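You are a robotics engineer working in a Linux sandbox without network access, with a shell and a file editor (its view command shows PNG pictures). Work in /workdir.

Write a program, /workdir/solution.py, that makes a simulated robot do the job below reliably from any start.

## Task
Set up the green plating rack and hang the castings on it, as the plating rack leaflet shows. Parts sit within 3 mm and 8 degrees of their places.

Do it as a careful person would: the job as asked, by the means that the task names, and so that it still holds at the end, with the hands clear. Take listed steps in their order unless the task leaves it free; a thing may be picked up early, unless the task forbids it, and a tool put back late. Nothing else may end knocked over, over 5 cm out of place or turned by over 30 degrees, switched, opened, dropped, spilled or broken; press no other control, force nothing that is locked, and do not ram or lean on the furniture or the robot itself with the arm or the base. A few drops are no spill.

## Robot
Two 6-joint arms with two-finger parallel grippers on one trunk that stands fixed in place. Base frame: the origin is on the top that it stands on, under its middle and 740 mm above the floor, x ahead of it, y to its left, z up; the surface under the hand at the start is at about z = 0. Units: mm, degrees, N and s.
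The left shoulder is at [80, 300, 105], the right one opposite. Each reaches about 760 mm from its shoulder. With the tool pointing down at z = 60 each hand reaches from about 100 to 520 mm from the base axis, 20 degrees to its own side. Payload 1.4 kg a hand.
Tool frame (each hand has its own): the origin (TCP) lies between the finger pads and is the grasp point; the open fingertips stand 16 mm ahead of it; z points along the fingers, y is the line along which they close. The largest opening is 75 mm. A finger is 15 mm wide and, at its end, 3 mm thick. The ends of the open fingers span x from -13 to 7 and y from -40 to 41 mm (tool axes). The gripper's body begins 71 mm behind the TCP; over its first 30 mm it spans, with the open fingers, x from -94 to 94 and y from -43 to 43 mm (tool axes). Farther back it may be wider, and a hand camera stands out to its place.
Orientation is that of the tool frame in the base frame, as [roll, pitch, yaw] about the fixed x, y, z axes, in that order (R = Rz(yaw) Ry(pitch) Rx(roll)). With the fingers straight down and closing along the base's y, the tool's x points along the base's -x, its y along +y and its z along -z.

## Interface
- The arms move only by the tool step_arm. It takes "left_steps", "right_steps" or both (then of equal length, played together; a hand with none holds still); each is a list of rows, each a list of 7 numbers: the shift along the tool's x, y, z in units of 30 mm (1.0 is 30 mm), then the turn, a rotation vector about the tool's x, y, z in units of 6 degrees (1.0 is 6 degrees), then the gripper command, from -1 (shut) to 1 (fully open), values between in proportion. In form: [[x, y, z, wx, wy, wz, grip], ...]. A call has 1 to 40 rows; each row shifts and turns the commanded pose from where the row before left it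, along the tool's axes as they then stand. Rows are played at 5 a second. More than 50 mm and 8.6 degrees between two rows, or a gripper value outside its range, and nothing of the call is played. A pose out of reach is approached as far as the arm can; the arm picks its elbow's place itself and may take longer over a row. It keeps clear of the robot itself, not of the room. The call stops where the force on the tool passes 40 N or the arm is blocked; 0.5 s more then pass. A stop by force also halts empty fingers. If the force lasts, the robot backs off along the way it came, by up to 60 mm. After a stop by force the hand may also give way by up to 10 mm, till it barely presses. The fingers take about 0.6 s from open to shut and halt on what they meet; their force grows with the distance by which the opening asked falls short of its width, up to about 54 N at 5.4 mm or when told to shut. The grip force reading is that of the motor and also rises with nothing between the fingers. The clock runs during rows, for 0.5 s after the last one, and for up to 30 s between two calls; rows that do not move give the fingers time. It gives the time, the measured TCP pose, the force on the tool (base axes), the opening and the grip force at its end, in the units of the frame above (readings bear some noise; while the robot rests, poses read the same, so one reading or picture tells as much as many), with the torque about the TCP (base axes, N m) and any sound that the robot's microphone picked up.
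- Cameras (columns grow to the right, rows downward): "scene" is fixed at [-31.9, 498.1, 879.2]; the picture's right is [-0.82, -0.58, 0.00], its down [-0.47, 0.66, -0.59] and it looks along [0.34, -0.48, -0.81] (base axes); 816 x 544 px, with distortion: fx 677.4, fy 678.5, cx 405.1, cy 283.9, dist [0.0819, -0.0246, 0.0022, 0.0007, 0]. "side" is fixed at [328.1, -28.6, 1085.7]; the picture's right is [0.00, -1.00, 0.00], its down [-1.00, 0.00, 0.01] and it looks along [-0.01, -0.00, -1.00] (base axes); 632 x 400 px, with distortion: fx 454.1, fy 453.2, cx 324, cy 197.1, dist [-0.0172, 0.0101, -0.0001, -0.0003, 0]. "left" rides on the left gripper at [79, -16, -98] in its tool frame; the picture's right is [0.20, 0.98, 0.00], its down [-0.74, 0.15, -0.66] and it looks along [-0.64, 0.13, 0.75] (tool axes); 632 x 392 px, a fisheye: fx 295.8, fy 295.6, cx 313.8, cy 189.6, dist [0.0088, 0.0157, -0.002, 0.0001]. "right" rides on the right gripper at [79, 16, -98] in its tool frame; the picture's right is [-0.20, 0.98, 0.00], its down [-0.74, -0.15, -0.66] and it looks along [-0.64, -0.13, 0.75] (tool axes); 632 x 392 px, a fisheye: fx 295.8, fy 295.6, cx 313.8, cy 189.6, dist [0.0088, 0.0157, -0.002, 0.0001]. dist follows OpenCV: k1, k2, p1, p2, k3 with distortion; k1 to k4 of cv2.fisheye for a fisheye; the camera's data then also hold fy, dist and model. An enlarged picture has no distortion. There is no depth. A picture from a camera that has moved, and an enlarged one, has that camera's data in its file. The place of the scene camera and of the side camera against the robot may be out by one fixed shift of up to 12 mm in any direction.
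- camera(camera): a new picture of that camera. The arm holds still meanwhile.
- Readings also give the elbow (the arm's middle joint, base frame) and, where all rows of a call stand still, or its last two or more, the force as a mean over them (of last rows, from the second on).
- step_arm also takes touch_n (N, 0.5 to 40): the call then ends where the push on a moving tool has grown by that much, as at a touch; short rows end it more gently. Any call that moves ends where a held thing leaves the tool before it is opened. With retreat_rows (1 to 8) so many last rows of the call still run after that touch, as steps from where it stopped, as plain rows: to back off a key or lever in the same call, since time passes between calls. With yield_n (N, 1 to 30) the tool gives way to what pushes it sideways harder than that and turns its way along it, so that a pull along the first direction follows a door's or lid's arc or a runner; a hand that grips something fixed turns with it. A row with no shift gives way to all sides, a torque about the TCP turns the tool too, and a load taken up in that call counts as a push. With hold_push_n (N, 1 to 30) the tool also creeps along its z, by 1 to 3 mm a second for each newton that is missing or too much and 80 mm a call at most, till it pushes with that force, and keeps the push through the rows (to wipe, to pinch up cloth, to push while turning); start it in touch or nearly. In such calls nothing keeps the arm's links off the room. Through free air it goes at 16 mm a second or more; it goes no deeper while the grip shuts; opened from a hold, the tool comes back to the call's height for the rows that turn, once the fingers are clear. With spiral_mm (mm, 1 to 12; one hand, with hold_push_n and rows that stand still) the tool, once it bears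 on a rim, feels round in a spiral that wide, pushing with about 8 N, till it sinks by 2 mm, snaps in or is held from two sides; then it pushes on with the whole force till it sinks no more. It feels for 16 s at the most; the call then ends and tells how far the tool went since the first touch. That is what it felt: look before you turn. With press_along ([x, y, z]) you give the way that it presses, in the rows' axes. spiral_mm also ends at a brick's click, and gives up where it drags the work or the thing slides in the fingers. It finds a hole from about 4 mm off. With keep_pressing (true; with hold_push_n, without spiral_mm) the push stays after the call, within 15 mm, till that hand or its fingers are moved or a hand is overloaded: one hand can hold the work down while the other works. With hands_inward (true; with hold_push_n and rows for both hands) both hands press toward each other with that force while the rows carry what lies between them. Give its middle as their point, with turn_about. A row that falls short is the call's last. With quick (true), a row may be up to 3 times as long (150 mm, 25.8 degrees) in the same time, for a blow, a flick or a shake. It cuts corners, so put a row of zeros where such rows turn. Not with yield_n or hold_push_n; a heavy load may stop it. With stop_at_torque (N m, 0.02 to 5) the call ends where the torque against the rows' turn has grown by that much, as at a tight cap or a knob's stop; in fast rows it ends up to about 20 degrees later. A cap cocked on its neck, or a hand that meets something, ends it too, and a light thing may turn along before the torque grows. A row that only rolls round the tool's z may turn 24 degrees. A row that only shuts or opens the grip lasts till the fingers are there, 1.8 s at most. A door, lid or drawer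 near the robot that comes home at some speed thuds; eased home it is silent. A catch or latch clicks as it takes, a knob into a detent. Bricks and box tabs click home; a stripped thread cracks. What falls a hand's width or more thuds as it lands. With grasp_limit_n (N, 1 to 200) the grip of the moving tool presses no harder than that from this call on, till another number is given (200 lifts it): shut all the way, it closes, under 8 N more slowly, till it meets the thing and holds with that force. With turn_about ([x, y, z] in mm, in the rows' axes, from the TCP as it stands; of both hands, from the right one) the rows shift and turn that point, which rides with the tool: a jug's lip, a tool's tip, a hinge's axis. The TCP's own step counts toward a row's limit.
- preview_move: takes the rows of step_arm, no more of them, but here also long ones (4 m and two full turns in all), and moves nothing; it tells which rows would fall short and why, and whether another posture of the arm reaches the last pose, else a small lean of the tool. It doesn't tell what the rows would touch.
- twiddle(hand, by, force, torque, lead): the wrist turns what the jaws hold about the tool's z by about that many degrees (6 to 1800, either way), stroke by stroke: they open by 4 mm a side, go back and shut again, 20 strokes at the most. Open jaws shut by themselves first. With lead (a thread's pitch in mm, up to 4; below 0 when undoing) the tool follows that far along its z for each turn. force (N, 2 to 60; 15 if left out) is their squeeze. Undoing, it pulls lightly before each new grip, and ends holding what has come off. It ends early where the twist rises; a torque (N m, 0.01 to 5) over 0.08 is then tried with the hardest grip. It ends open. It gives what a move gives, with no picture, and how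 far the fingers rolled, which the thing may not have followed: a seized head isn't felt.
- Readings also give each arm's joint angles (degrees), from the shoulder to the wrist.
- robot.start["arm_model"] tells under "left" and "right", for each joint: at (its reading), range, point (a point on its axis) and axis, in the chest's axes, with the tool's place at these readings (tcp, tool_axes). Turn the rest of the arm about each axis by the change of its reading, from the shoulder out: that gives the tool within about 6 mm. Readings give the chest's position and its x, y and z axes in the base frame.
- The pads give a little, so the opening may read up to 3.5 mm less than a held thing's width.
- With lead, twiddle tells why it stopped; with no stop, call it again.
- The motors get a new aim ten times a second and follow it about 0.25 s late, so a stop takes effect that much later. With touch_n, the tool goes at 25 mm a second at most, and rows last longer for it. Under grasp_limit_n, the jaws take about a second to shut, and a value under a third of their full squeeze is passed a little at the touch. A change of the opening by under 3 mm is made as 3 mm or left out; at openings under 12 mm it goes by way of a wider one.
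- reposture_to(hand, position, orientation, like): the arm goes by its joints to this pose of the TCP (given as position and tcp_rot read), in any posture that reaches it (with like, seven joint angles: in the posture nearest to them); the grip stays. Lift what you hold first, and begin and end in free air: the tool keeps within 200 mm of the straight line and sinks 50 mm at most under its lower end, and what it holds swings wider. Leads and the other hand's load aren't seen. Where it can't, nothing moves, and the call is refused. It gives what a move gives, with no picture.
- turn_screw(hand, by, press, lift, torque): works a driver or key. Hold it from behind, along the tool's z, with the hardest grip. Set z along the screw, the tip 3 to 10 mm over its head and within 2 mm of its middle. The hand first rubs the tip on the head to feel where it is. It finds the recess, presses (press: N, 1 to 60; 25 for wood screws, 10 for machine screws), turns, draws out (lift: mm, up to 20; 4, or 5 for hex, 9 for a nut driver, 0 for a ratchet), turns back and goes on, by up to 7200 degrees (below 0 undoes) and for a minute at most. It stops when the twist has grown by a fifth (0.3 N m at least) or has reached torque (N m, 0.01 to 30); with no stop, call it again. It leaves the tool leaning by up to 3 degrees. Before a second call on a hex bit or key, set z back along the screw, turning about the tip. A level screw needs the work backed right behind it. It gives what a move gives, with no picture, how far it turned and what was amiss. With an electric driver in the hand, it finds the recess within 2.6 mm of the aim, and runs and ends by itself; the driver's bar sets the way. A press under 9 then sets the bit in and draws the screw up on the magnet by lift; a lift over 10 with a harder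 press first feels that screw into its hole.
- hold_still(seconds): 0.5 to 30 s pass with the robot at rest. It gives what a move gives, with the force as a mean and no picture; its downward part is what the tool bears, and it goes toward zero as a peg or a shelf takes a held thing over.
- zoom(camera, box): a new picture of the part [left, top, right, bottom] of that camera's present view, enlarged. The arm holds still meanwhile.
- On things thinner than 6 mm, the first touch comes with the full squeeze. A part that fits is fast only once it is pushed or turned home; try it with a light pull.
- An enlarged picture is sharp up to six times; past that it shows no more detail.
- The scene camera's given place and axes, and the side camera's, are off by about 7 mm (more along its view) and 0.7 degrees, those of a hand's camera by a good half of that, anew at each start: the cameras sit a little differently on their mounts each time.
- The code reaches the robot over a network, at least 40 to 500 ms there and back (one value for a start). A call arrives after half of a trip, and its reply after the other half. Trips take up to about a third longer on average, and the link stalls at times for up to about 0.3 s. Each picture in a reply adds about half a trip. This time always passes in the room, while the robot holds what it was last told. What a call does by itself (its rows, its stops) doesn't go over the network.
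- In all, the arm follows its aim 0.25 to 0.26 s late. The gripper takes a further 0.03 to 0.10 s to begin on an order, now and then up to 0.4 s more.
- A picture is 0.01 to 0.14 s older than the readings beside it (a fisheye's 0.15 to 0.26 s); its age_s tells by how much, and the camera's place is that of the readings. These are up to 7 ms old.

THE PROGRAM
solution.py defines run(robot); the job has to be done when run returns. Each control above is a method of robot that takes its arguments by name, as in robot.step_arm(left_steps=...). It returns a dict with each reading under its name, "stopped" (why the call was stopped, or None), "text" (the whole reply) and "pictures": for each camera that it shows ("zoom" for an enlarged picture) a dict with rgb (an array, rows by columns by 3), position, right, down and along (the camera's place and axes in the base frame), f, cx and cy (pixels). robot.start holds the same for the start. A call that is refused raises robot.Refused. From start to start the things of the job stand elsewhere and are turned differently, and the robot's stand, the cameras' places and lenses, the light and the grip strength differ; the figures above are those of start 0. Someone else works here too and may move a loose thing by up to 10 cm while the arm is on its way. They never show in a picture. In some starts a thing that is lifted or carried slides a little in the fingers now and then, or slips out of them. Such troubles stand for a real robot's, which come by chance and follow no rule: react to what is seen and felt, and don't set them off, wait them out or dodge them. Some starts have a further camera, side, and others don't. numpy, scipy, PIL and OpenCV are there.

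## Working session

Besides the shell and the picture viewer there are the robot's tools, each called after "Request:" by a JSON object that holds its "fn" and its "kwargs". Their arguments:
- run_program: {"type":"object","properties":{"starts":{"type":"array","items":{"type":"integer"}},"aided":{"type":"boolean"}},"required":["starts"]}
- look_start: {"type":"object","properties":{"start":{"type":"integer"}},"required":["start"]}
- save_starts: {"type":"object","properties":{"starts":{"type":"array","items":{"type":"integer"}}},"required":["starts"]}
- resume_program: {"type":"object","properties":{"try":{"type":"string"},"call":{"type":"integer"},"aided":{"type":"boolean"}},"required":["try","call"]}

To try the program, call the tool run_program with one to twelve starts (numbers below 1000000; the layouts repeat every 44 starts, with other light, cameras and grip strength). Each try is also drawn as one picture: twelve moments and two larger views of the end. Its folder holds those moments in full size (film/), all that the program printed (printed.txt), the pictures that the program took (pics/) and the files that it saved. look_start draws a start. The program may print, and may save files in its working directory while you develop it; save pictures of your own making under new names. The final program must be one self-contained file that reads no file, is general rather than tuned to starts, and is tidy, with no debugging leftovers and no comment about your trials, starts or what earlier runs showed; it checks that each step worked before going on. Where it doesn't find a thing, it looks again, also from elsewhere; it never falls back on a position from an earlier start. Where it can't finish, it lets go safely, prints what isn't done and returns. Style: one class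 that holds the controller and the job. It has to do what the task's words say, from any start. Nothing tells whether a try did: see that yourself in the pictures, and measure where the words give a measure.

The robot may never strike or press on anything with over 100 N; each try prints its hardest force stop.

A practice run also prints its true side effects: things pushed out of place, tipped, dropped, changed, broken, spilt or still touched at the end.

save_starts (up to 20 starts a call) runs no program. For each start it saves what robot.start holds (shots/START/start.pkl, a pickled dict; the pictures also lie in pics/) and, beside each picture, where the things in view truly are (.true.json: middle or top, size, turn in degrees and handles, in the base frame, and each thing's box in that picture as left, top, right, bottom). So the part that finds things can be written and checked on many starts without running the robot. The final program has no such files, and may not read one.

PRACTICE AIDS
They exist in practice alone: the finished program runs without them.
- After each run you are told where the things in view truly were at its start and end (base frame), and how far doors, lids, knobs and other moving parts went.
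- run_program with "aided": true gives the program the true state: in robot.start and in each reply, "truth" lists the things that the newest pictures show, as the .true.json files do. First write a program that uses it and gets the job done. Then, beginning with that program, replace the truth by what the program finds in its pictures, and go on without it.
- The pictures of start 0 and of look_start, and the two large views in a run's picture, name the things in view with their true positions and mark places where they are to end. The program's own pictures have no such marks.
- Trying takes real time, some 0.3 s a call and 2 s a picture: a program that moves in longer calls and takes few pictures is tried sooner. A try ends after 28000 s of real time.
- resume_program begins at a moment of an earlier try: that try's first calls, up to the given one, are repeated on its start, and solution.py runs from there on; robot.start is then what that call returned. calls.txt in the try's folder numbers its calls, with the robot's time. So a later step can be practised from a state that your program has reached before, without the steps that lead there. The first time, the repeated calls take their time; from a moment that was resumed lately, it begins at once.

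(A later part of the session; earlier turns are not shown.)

View /workdir/m.png

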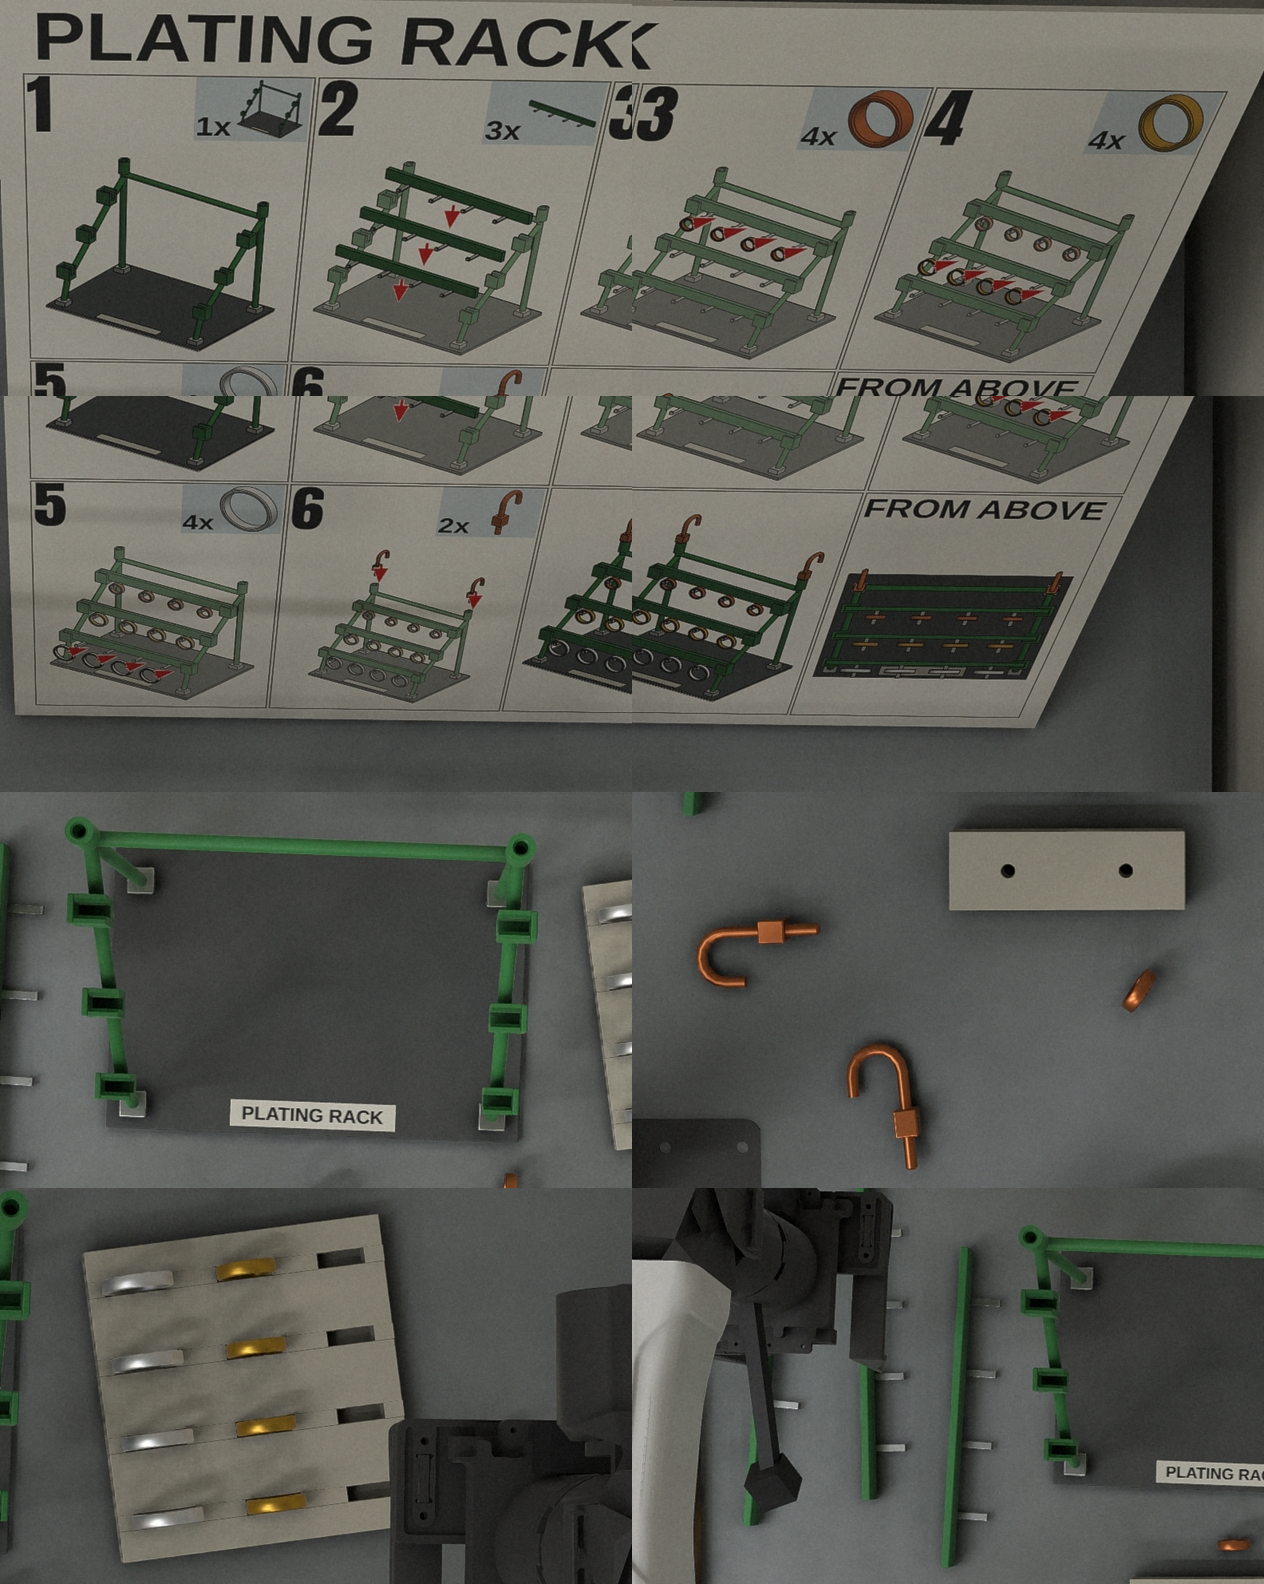

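View /workdir/runs/002_start0/film.png

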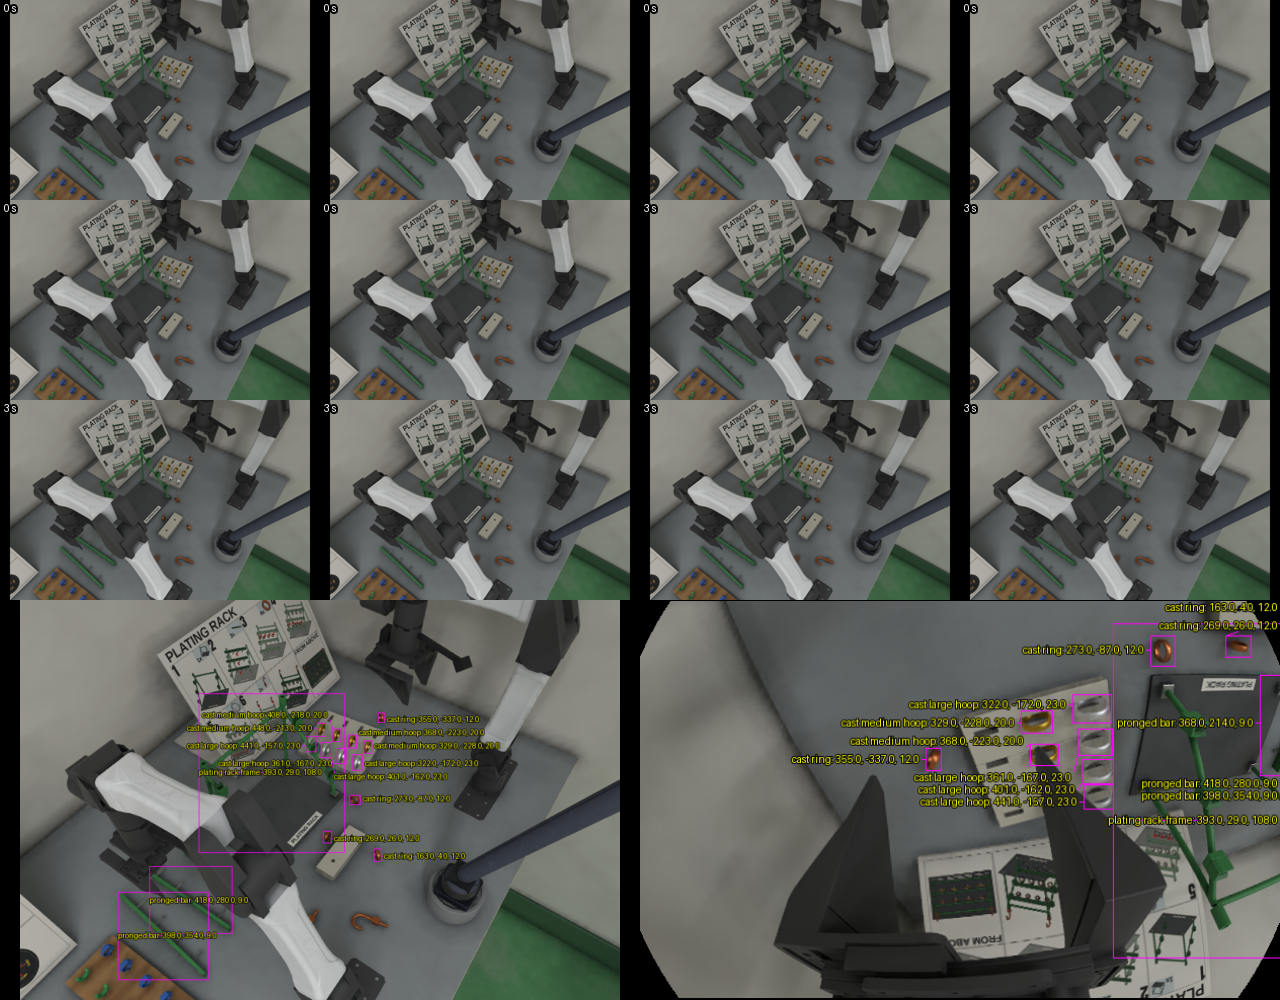

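```bash
cd /workdir; python3 -c "
import json,glob,pickle,numpy as np
for s in range(20):
    d={}
    for f in glob.glob(f'shots/{s}/pics/*.true.json'):
        for t in json.load(open(f))['things']:
            d[(t['name'],tuple(t['centre']))]=t
    st=pickle.load(open(f'shots/{s}/start.pkl','rb'))
    print('==',s,[ (c,p['position'].round().tolist(),p['f'],p['rgb'].shape[:2]) for c,p in st['pictures'].items()])
    out={}
    for (n,c),t in d.items():
        out.setdefault(n,[]).append((int(c[0]),int(c[1]),int(c[2]),int(t['yaw']),t['tilt']))
    for n,v in out.items():
        if 'hoop' in n: v=v[:1]
        print('  ',n,v)
"
```

```text
== 0 [('scene', [-32.0, 498.0, 879.0], 677.4, (544, 816)), ('right', [323.0, -279.0, 221.0], 295.8, (392, 632)), ('left', [321.0, 278.0, 214.0], 295.8, (392, 632)), ('side', [328.0, -29.0, 1086.0], 454.1, (400, 632))]
   plating rack frame [(393, 29, 108, -92, 0)]
   pronged bar [(368, 214, 9, -4, 0), (418, 280, 9, 1, 0), (398, 354, 9, -5, 0)]
   cast ring [(273, -87, 12, 178, 0), (163, 4, 12, -35, 0), (355, -337, 12, 143, 0), (269, 26, 12, 91, 0)]
   cast medium hoop [(329, -228, 20, -83, 0)]
   cast large hoop [(322, -172, 23, -83, 0)]
== 1 [('scene', [-220.0, 610.0, 757.0], 746.0, (544, 816)), ('right', [322.0, -280.0, 221.0], 295.8, (392, 632)), ('left', [320.0, 278.0, 207.0], 295.8, (392, 632)), ('side', [432.0, -220.0, 1063.0], 387.0, (400, 632))]
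   plating rack frame [(357, 56, 108, -92, 0)]
   pronged bar [(350, 214, 9, 0, 0), (399, 303, 9, 11, 0), (416, 377, 9, 178, 0)]
   cast ring [(161, 54, 12, -50, 0), (223, -71, 12, -62, 0), (167, -28, 12, 166, 0), (92, -121, 12, -67, 0)]
   cast medium hoop [(290, -227, 20, -91, 0)]
   cast large hoop [(292, -171, 23, -91, 0)]
== 2 [('scene', [-129.0, 159.0, 1351.0], 746.0, (544, 816)), ('right', [322.0, -279.0, 221.0], 295.8, (392, 632)), ('left', [320.0, 278.0, 213.0], 295.8, (392, 632)), ('side', [447.0, -132.0, 1031.0], 529.6, (400, 632))]
   plating rack frame [(364, 27, 108, -90, 0)]
   pronged bar [(302, 200, 9, -2, 0), (324, 263, 9, -1, 0), (392, 356, 9, -14, 0)]
   cast ring [(244, -49, 12, -162, 0), (182, -226, 12, 60, 0), (369, -308, 12, 91, 0), (399, -319, 12, -92, 0)]
   cast medium hoop [(275, -197, 20, -92, 0)]
   cast large hoop [(277, -141, 23, -92, 0)]
== 3 [('scene', [-187.0, 501.0, 802.0], 692.6, (544, 816)), ('right', [322.0, -280.0, 222.0], 295.8, (392, 632)), ('left', [321.0, 279.0, 213.0], 295.8, (392, 632)), ('side', [149.0, -117.0, 1038.0], 497.7, (400, 632))]
   plating rack frame [(330, 107, 108, -91, 0)]
   pronged bar [(233, 267, 9, 1, 0), (328, 318, 9, 0, 0), (363, 376, 9, 7, 0)]
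   cast ring [(347, -239, 12, -121, 0), (418, -107, 12, -85, 0), (106, -70, 12, -178, 0), (108, 48, 12, -13, 0)]
   cast medium hoop [(246, -121, 20, -93, 0)]
   cast large hoop [(249, -65, 23, -93, 0)]
== 4 [('scene', [-152.0, 607.0, 792.0], 580.7, (544, 816)), ('right', [322.0, -280.0, 222.0], 295.8, (392, 632)), ('left', [321.0, 278.0, 213.0], 295.8, (392, 632)), ('side', [205.0, -76.0, 1066.0], 428.8, (400, 632))]
   plating rack frame [(329, 105, 108, -91, 0)]
   pronged bar [(286, 298, 9, -6, 0), (280, 427, 9, -4, 0), (277, 367, 9, 1, 0)]
   cast ring [(430, -181, 12, 131, 0), (206, -34, 12, -60, 0), (230, -253, 12, 158, 0), (425, -46, 12, 8, 0)]
   cast medium hoop [(255, -191, 20, -83, 0)]
   cast large hoop [(248, -135, 23, -83, 0)]
== 5 [('scene', [-186.0, 535.0, 797.0], 683.3, (544, 816)), ('right', [322.0, -279.0, 223.0], 295.8, (392, 632)), ('left', [324.0, 279.0, 210.0], 295.8, (392, 632)), ('side', [-107.0, -317.0, 917.0], 451.8, (400, 632))]
   plating rack frame [(367, 85, 108, -92, 0)]
   pronged bar [(393, 256, 9, -175, 0), (263, 324, 9, 2, 0), (450, 404, 9, 174, 0)]
   cast ring [(239, -228, 12, -157, 0), (461, -271, 12, 84, 0), (429, -308, 12, -90, 0), (291, -256, 12, -158, 0)]
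   cast medium hoop [(301, -145, 20, -91, 0)]
   cast large hoop [(302, -89, 23, -91, 0)]
== 6 [('scene', [421.0, 552.0, 891.0], 641.3, (544, 816)), ('right', [322.0, -280.0, 222.0], 295.8, (392, 632)), ('left', [320.0, 278.0, 213.0], 295.8, (392, 632)), ('side', [-314.0, 600.0, 512.0], 529.6, (400, 632))]
   plating rack frame [(390, 90, 108, -90, 0)]
   pronged bar [(379, 252, 9, 0, 0), (363, 362, 9, 0, 0), (320, 304, 9, 2, 0)]
   cast ring [(453, -151, 12, 83, 0), (171, 29, 12, -8, 0), (446, -272, 12, -62, 132), (406, -313, 12, -71, 0)]
   cast medium hoop [(290, -147, 20, -90, 0)]
   cast large hoop [(290, -91, 23, -90, 0)]
== 7 [('scene', [-96.0, 624.0, 862.0], 741.0, (544, 816)), ('right', [322.0, -281.0, 222.0], 295.8, (392, 632)), ('left', [321.0, 279.0, 213.0], 295.8, (392, 632)), ('side', [-454.0, 680.0, 380.0], 529.6, (400, 632))]
   plating rack frame [(388, 83, 108, -93, 0)]
   pronged bar [(363, 256, 9, 177, 0), (397, 323, 9, -1, 0), (363, 392, 9, -2, 0)]
   cast ring [(134, -219, 12, -46, 0), (286, -270, 12, 13, 0), (145, -38, 12, 160, 0), (470, -165, 12, -96, 0)]
   cast medium hoop [(303, -151, 20, -88, 0)]
   cast large hoop [(301, -95, 23, -88, 0)]
== 8 [('scene', [-353.0, 642.0, 1101.0], 746.0, (544, 816)), ('right', [322.0, -280.0, 222.0], 295.8, (392, 632)), ('left', [321.0, 279.0, 213.0], 295.8, (392, 632)), ('side', [53.0, 44.0, 1061.0], 529.6, (400, 632))]
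   plating rack frame [(317, 92, 108, -92, 0)]
   pronged bar [(293, 255, 9, 1, 0), (330, 316, 9, -2, 0), (276, 420, 9, 3, 0)]
   cast ring [(415, -324, 12, 6, 0), (312, -290, 12, -78, 0), (204, -144, 12, 9, 0), (139, -192, 12, 98, 0)]
   cast medium hoop [(260, -164, 20, -89, 0)]
   cast large hoop [(259, -108, 23, -89, 0)]
== 9 [('scene', [-237.0, 526.0, 906.0], 727.4, (544, 816)), ('right', [322.0, -279.0, 221.0], 295.8, (392, 632)), ('left', [322.0, 279.0, 209.0], 295.8, (392, 632)), ('side', [-18.0, -239.0, 1078.0], 509.9, (400, 632))]
   plating rack frame [(390, 90, 108, -90, 0)]
   pronged bar [(350, 264, 9, 0, 0), (348, 323, 9, -3, 0), (317, 397, 9, -8, 0)]
   cast ring [(102, -18, 12, 17, 0), (154, -232, 12, 14, 175), (100, -59, 12, 5, 0), (481, -277, 4, 30, 90)]
   cast medium hoop [(306, -208, 20, -81, 0)]
   cast large hoop [(298, -152, 23, -81, 0)]
== 10 [('scene', [-198.0, 588.0, 813.0], 724.5, (544, 816)), ('right', [321.0, -279.0, 221.0], 295.8, (392, 632)), ('left', [321.0, 279.0, 213.0], 295.8, (392, 632)), ('side', [-252.0, -253.0, 1376.0], 529.6, (400, 632))]
   plating rack frame [(350, 65, 108, -90, 0)]
   pronged bar [(302, 224, 9, -1, 0), (350, 270, 9, 0, 0), (313, 334, 9, 8, 0)]
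   cast ring [(120, -165, 12, 135, 0), (246, -258, 12, -162, 0), (220, -101, 12, -114, 0), (325, -290, 12, 76, 0)]
   cast medium hoop [(332, -159, 20, -98, 0)]
   cast large hoop [(340, -104, 23, -98, 0)]
== 11 [('scene', [-175.0, 504.0, 622.0], 621.8, (544, 816)), ('right', [321.0, -282.0, 222.0], 295.8, (392, 632)), ('left', [321.0, 279.0, 206.0], 295.8, (392, 632)), ('side', [260.0, 98.0, 1040.0], 445.7, (400, 632))]
   plating rack frame [(402, -64, 108, -88, 0)]
   pronged bar [(349, 115, 9, 1, 0), (467, 212, 9, -174, 0), (89, 45, 9, -86, 0)]
   cast ring [(470, -285, 12, -72, 0), (219, -293, 12, 35, 0), (469, -395, 12, 149, 0), (397, -413, 12, -117, 0)]
   cast medium hoop [(283, -288, 20, -91, 0)]
   cast large hoop [(285, -232, 23, -91, 0)]
== 12 [('scene', [507.0, 784.0, 1080.0], 746.0, (544, 816)), ('right', [322.0, -279.0, 221.0], 295.8, (392, 632)), ('left', [321.0, 279.0, 213.0], 295.8, (392, 632)), ('side', [-56.0, 82.0, 996.0], 529.6, (400, 632))]
   plating rack frame [(340, -10, 108, -90, 0)]
   pronged bar [(251, 165, 9, 4, 0), (299, 219, 9, 0, 0), (420, 299, 9, -13, 0)]
   cast ring [(224, -49, 12, -112, 0), (207, -123, 12, -80, 0), (169, -315, 12, -114, 0), (421, -342, 12, 68, 0)]
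   cast medium hoop [(240, -247, 20, -90, 0)]
   cast large hoop [(240, -191, 23, -90, 0)]
== 13 [('scene', [-379.0, 694.0, 913.0], 746.0, (544, 816)), ('right', [322.0, -280.0, 221.0], 295.8, (392, 632)), ('left', [321.0, 279.0, 213.0], 295.8, (392, 632)), ('side', [82.0, 165.0, 1005.0], 431.8, (400, 632))]
   plating rack frame [(390, 40, 108, -90, 0)]
   pronged bar [(381, 210, 9, -4, 0), (309, 270, 9, -1, 0), (311, 342, 9, 9, 0)]
   cast ring [(379, -356, 12, 168, 0), (278, 57, 12, -22, 0), (96, 10, 12, -81, 0), (303, -248, 12, 55, 7)]
   cast medium hoop [(340, -197, 20, -93, 0)]
   cast large hoop [(342, -141, 23, -93, 0)]
== 14 [('scene', [-248.0, 533.0, 767.0], 633.1, (544, 816)), ('right', [322.0, -280.0, 221.0], 295.8, (392, 632)), ('left', [321.0, 279.0, 203.0], 295.8, (392, 632)), ('side', [-235.0, 66.0, 1342.0], 529.6, (400, 632))]
   plating rack frame [(338, 87, 108, -95, 0)]
   pronged bar [(312, 257, 9, -3, 0), (325, 318, 9, -4, 0), (273, 403, 9, -4, 0)]
   cast ring [(303, -281, 12, 11, 0), (170, -19, 12, 161, 0), (202, -185, 12, 50, 0), (206, -144, 12, -95, 0)]
   cast medium hoop [(268, -158, 20, -93, 0)]
   cast large hoop [(271, -102, 23, -93, 0)]
== 15 [('scene', [-154.0, 497.0, 857.0], 746.0, (544, 816)), ('right', [322.0, -280.0, 225.0], 295.8, (392, 632)), ('left', [322.0, 279.0, 211.0], 295.8, (392, 632)), ('side', [545.0, -33.0, 1084.0], 487.3, (400, 632))]
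   plating rack frame [(390, 46, 108, -90, 0)]
   pronged bar [(391, 206, 9, -2, 0), (374, 285, 9, -4, 0), (512, 365, 9, -172, 0)]
   cast ring [(197, -152, 12, 4, 0), (272, -12, 12, -139, 0), (372, -338, 12, 58, 0), (466, -251, 12, -175, 0)]
   cast medium hoop [(290, -197, 20, -90, 0)]
   cast large hoop [(290, -141, 23, -90, 0)]
== 16 [('scene', [-268.0, 571.0, 763.0], 746.0, (544, 816)), ('right', [323.0, -280.0, 221.0], 295.8, (392, 632)), ('left', [323.0, 280.0, 210.0], 295.8, (392, 632)), ('side', [193.0, -122.0, 1116.0], 529.6, (400, 632))]
   plating rack frame [(390, 40, 108, -90, 0)]
   pronged bar [(230, 204, 9, 0, 0), (309, 288, 9, -1, 0), (410, 351, 9, 172, 0)]
   cast ring [(160, -48, 12, -150, 0), (465, -129, 12, 75, 0), (483, -225, 12, 118, 0), (315, -290, 12, 31, 0)]
   cast medium hoop [(290, -197, 20, -90, 0)]
   cast large hoop [(290, -141, 23, -90, 0)]
== 17 [('scene', [-76.0, 7.0, 619.0], 432.3, (544, 816)), ('right', [322.0, -280.0, 222.0], 295.8, (392, 632)), ('left', [321.0, 278.0, 213.0], 295.8, (392, 632)), ('side', [16.0, -74.0, 1040.0], 529.6, (400, 632))]
   plating rack frame [(379, 45, 108, -82, 0)]
   pronged bar [(355, 222, 9, -1, 0), (344, 280, 9, 7, 0), (383, 359, 9, 10, 0)]
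   cast ring [(435, -319, 12, -16, 0), (113, -61, 12, 75, 0), (116, 53, 12, -159, 0), (148, -186, 12, -123, 0)]
   cast medium hoop [(315, -189, 20, -91, 0)]
   cast large hoop [(316, -133, 23, -91, 0)]
== 18 [('scene', [-179.0, 722.0, 979.0], 746.0, (544, 816)), ('right', [322.0, -279.0, 222.0], 295.8, (392, 632)), ('left', [321.0, 279.0, 213.0], 295.8, (392, 632)), ('side', [151.0, -44.0, 1060.0], 457.7, (400, 632))]
   plating rack frame [(392, -65, 108, -89, 0)]
   pronged bar [(191, 115, 9, -179, 0), (354, 169, 9, 3, 0), (307, 244, 9, -11, 0)]
   cast ring [(412, -475, 12, -45, 0), (461, -416, 12, 52, 0), (280, -103, 12, 68, 0), (245, -209, 12, 114, 0)]
   cast medium hoop [(315, -294, 20, -94, 0)]
   cast large hoop [(319, -238, 23, -94, 0)]
== 19 [('scene', [-183.0, 497.0, 813.0], 687.8, (544, 816)), ('right', [322.0, -279.0, 222.0], 295.8, (392, 632)), ('left', [321.0, 279.0, 213.0], 295.8, (392, 632)), ('side', [47.0, -0.0, 1036.0], 529.6, (400, 632))]
   plating rack frame [(331, 88, 108, -82, 0)]
   pronged bar [(339, 264, 9, -2, 0), (300, 320, 9, 0, 0), (361, 394, 9, 4, 0)]
   cast ring [(318, -253, 12, 149, 0), (429, -87, 12, 64, 0), (420, -215, 12, 130, 0), (199, -256, 12, -94, 0)]
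   cast medium hoop [(240, -147, 20, -90, 0)]
   cast large hoop [(240, -91, 23, -90, 0)]
```

```bash
cd /workdir; cat > base0.py <<'E'
import numpy as np, pickle, time, cv2
from scipy.spatial.transform import Rotation as Rot
def rpy(a): return Rot.from_euler('xyz',a,degrees=True).as_matrix()
def rv(v): return Rot.from_rotvec(np.asarray(v,float),degrees=True).as_matrix()
def lg(R): return Rot.from_matrix(R).as_rotvec(degrees=True)
DOWN=np.diag([-1.,1,-1])
def ori(yaw,tilt=0,lean=0):
    # tilt>0: fingers point toward the heading (tool -x)
    return rv([0,0,yaw])@rv([lean,0,0])@rv([0,-tilt,0])@DOWN
class B:
    def __init__(s,robot):
        s.r=robot; s.last=robot.start; s.log=[]
        s.cmd={h:s.pose(h) for h in('left','right')}; s.g={'left':1,'right':1}
    def pose(s,h): return np.array(s.last[h+'_position']),rpy(s.last[h+'_tcp_rot'])
    def go(s,h,p,R,g=None,v=30,w=7,still=0,**k):
        p=np.array(p,float);p0,R0=s.cmd[h]
        if g is not None: s.g[h]=g
        d=lg(R0.T@R); n=max(1,int(np.ceil(max(np.linalg.norm(p-p0)/v,np.linalg.norm(d)/w))))
        rows=[[*((R0@rv(d*i/n)).T@(p-p0)/n/30),*(d/n/6),s.g[h]] for i in range(n)]+[[0]*6+[s.g[h]]]*still
        for i in range(0,len(rows),40):
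            s.last=s.r.step_arm(**{h+'_steps':[[float(x) for x in r] for r in rows[i:i+40]]},**k)
        s.cmd[h]=(p,R); q,Q=s.pose(h)
        print(h,'t',s.last['t'],'cmd',p.round(1),'err',(q-p).round(1),lg(Q@R.T).round(1),'F',s.last[h+'_force'],'q',s.last[h+'_joint angles'],'w',s.last[h+'_gripper_width'],s.last['stopped'])
        return s.last
    def pic(s,c,box=None,tag=''):
        r=s.r.camera(camera=c) if box is None else s.r.zoom(camera=c,box=box)
        p=list(r['pictures'].values())[0]
        s.log.append(dict(cam=c,box=box,tag=tag,pic=p,read={k:v for k,v in s.last.items() if k not in('pictures',)},cmd=dict(s.cmd),truth=r.get('truth')))
        return p
    def save(s): pickle.dump(s.log,open('log.pkl','wb'))
E
cat base0.py - > solution.py <<'E'
def run(robot):
    b=B(robot); t0=time.time()
    for i in range(3): r=b.go('left',*b.cmd['left'])
    print(r['text'])
    b.go('left',[330,330,200],ori(0))
    b.go('left',[330,330,200],ori(0),still=5)
    for ax in range(3):
        p=np.array([330,330,200.])
        for d in [1]*8+[-1]*12+[1]*4:
            p=p+np.eye(3)[ax]*d
            b.go('left',p,ori(0))
    print('real',time.time()-t0); t0=time.time()
    b.pic('left'); b.go('left',[330,330,200],ori(0),g=-1,still=4); b.pic('left'); b.pic('left',[216,100,416,225])
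    b.go('left',[330,330,200],ori(0),g=-0.3,still=4); b.pic('left');
    print('real',time.time()-t0); t0=time.time()
    b.go('left',[330,240,200],ori(-90),g=1); b.pic('left')
    b.go('left',[380,100,280],ori(-90),g=1); b.pic('left')
    b.go('left',[380,20,200],ori(-90),g=1); b.pic('left'); b.pic('left',[166,100,466,290])
    b.go('left',[340,20,100],ori(-90),g=1); b.pic('left'); b.pic('left',[166,130,466,320])
    b.pic('scene'); b.pic('side')
    print(robot.preview_move(left_steps=[[0,0,0,0,0,20,1],[0,0,0,0,0,20,1]])['text'])
    b.save()
E
```

```text
(no output)
```

Request:
{"fn": "run_program", "kwargs": {"starts": [0], "aided": true}}

```text
start 0: the program ran to its end; ended at 73 s after 96 calls; force stops 1, the hardest at 51 N; side effects: rack frame is still touched; picture: runs/003_start0/film.png
truly, at the start (base frame, mm): plating rack frame middle [393.0, 29.0, 108.0], turned -92.0 degrees; pronged bar middle [368.0, 214.0, 9.0], turned -4.0 degrees; pronged bar middle [418.0, 280.0, 9.0], turned 1.0 degrees; pronged bar middle [398.0, 354.0, 9.0], turned -5.0 degrees; cast ring middle [273.0, -87.0, 12.0], turned 178.0 degrees; cast ring middle [163.0, 4.0, 12.0], turned -35.0 degrees; cast ring middle [355.0, -337.0, 12.0], turned 143.0 degrees; cast ring middle [269.0, 26.0, 12.0], turned 91.0 degrees; cast medium hoop middle [329.0, -228.0, 20.0], turned -83.0 degrees; cast medium hoop middle [368.0, -223.0, 20.0], turned -83.0 degrees; cast medium hoop middle [408.0, -218.0, 20.0], turned -83.0 degrees; cast medium hoop middle [448.0, -213.0, 20.0], turned -83.0 degrees; cast large hoop middle [322.0, -172.0, 23.0], turned -83.0 degrees; cast large hoop middle [361.0, -167.0, 23.0], turned -83.0 degrees; cast large hoop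 middle [401.0, -162.0, 23.0], turned -83.0 degrees; cast large hoop middle [441.0, -157.0, 23.0], turned -83.0 degrees
truly, at the end (base frame, mm): plating rack frame middle [393.0, 29.0, 108.0], turned -92.0 degrees; pronged bar middle [368.0, 214.0, 9.0], turned -4.0 degrees; pronged bar middle [418.0, 280.0, 9.0], turned 1.0 degrees; pronged bar middle [398.0, 354.0, 9.0], turned -5.0 degrees; cast ring middle [273.0, -87.0, 12.0], turned 178.0 degrees; cast ring middle [163.0, 4.0, 12.0], turned -35.0 degrees; cast ring middle [355.0, -337.0, 12.0], turned 143.0 degrees; cast ring middle [269.0, 26.0, 12.0], turned 91.0 degrees; cast medium hoop middle [329.0, -228.0, 20.0], turned -83.0 degrees; cast medium hoop middle [368.0, -223.0, 20.0], turned -83.0 degrees; cast medium hoop middle [408.0, -218.0, 20.0], turned -83.0 degrees; cast medium hoop middle [448.0, -213.0, 20.0], turned -83.0 degrees; cast large hoop middle [322.0, -172.0, 23.0], turned -83.0 degrees; cast large hoop middle [361.0, -167.0, 23.0], turned -83.0 degrees; cast large hoop middle [401.0, -162.0, 23.0], turned -83.0 degrees; cast large hoop middle [441.0, -157.0, 23.0], turned -83.0 degrees
77.9, 87.0, 89.4, -2.9] w 74.9 None
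left t 55.5 cmd [330. 330. 199.] err [ 22.4 -13.8 -35.2] [-0.7  0.4  0.1] F [3.3, -0.2, 2.5] q [-3.1, 15.4, 0.0, 78.3, 86.7, 89.4, -2.9] w 74.9 None
left t 56.3 cmd [330. 330. 198.] err [ 22.7 -13.8 -34.6] [-0.7  0.3  0.1] F [3.6, -0.1, 2.3] q [-3.1, 15.4, 0.0, 78.3, 86.6, 89.4, -2.9] w 74.9 None
left t 57.1 cmd [330. 330. 197.] err [ 22.9 -13.9 -35.2] [-0.7  0.4  0.1] F [5.0, 0.1, 1.6] q [-3.1, 15.4, 0.0, 78.7, 86.3, 89.4, -2.9] w 74.9 None
left t 57.8 cmd [330. 330. 196.] err [ 23.3 -13.9 -34.7] [-0.7  0.3  0.1] F [4.4, 0.2, 1.7] q [-3.1, 15.4, 0.0, 78.8, 86.1, 89.4, -2.9] w 74.9 None
left t 58.6 cmd [330. 330. 197.] err [ 23.4 -14.  -35.9] [-0.7  0.3  0.1] F [2.6, 0.2, 1.5] q [-3.1, 15.4, 0.0, 78.8, 86.1, 89.4, -2.9] w 74.9 None
left t 59.4 cmd [330. 330. 198.] err [ 23.2 -14.  -36.9] [-0.7  0.4  0.1] F [2.2, -0.7, 0.9] q [-3.1, 15.4, 0.0, 78.8, 86.1, 89.4, -2.9] w 74.9 None
left t 60.1 cmd [330. 330. 199.] err [ 23.  -14.  -37.8] [-0.7  0.4  0.1] F [2.0, 0.8, 0.7] q [-3.1, 15.4, 0.0, 78.8, 86.2, 89.4, -2.9] w 74.9 None
left t 60.9 cmd [330. 330. 200.] err [ 22.9 -14.  -38.8] [-0.7  0.4  0.1] F [0.7, -0.9, -0.5] q [-3.1, 15.4, 0.0, 78.8, 86.2, 89.4, -2.9] w 74.9 None
real 35.07698583602905
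left t 63.0 cmd [330. 330. 200.] err [ 22.9 -14.  -38.7] [-0.7  0.4  0.1] F [2.3, 0.0, 0.0] q [-3.1, 15.4, 0.0, 78.8, 86.2, 89.4, -2.9] w 0.0 None
left t 64.9 cmd [330. 330. 200.] err [ 22.9 -14.  -38.7] [-0.7  0.4  0.1] F [1.7, 0.4, 0.5] q [-3.1, 15.4, 0.0, 78.8, 86.2, 89.4, -2.9] w 25.9 None
real 5.81037712097168
left t 68.2 cmd [330. 240. 200.] err [ 21.8 -13.1 -36.5] [-0.5  0.9  2.3] F [3.5, -0.9, 2.1] q [21.3, 10.8, 0.0, 83.9, 85.9, 89.2, -66.4] w 74.6 None
left t 69.1 cmd [380. 100. 280.] err [ -21.8  108.7 -103.1] [-1.3 -1.2 -0.3] F [-2.5, 1.4, -2.1] q [24.1, 11.8, 0.0, 79.5, 87.0, 89.3, -66.2] w 74.6 None
left t 70.5 cmd [380.  20. 200.] err [-26.3 128.8 -74.9] [ 2.4 -1.9  1.4] F [-3.5, 4.4, 10.8] q [35.0, 17.8, 0.0, 84.4, 77.7, 93.1, -53.7] w 74.4 None
left t 72.2 cmd [340.  20. 100.] err [ 12.3 131.   16.5] [  4.  -14.8   1.7] F [-4.2, 2.3, 1.8] q [39.2, 9.0, 0.0, 99.0, 63.0, 102.6, -50.0] w 74.6 stopped in row 4 (left hand): the force on the tool passed its limit at 51 N (the readings are from after the stop); the commanded pose is now the measured one
left hand would fall short: row 1, 2 (row 1: joint 6 at its end (1 is at the shoulder); short by 1.0 mm and 51.0 degrees; another posture of the arm reaches the last pose)
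```

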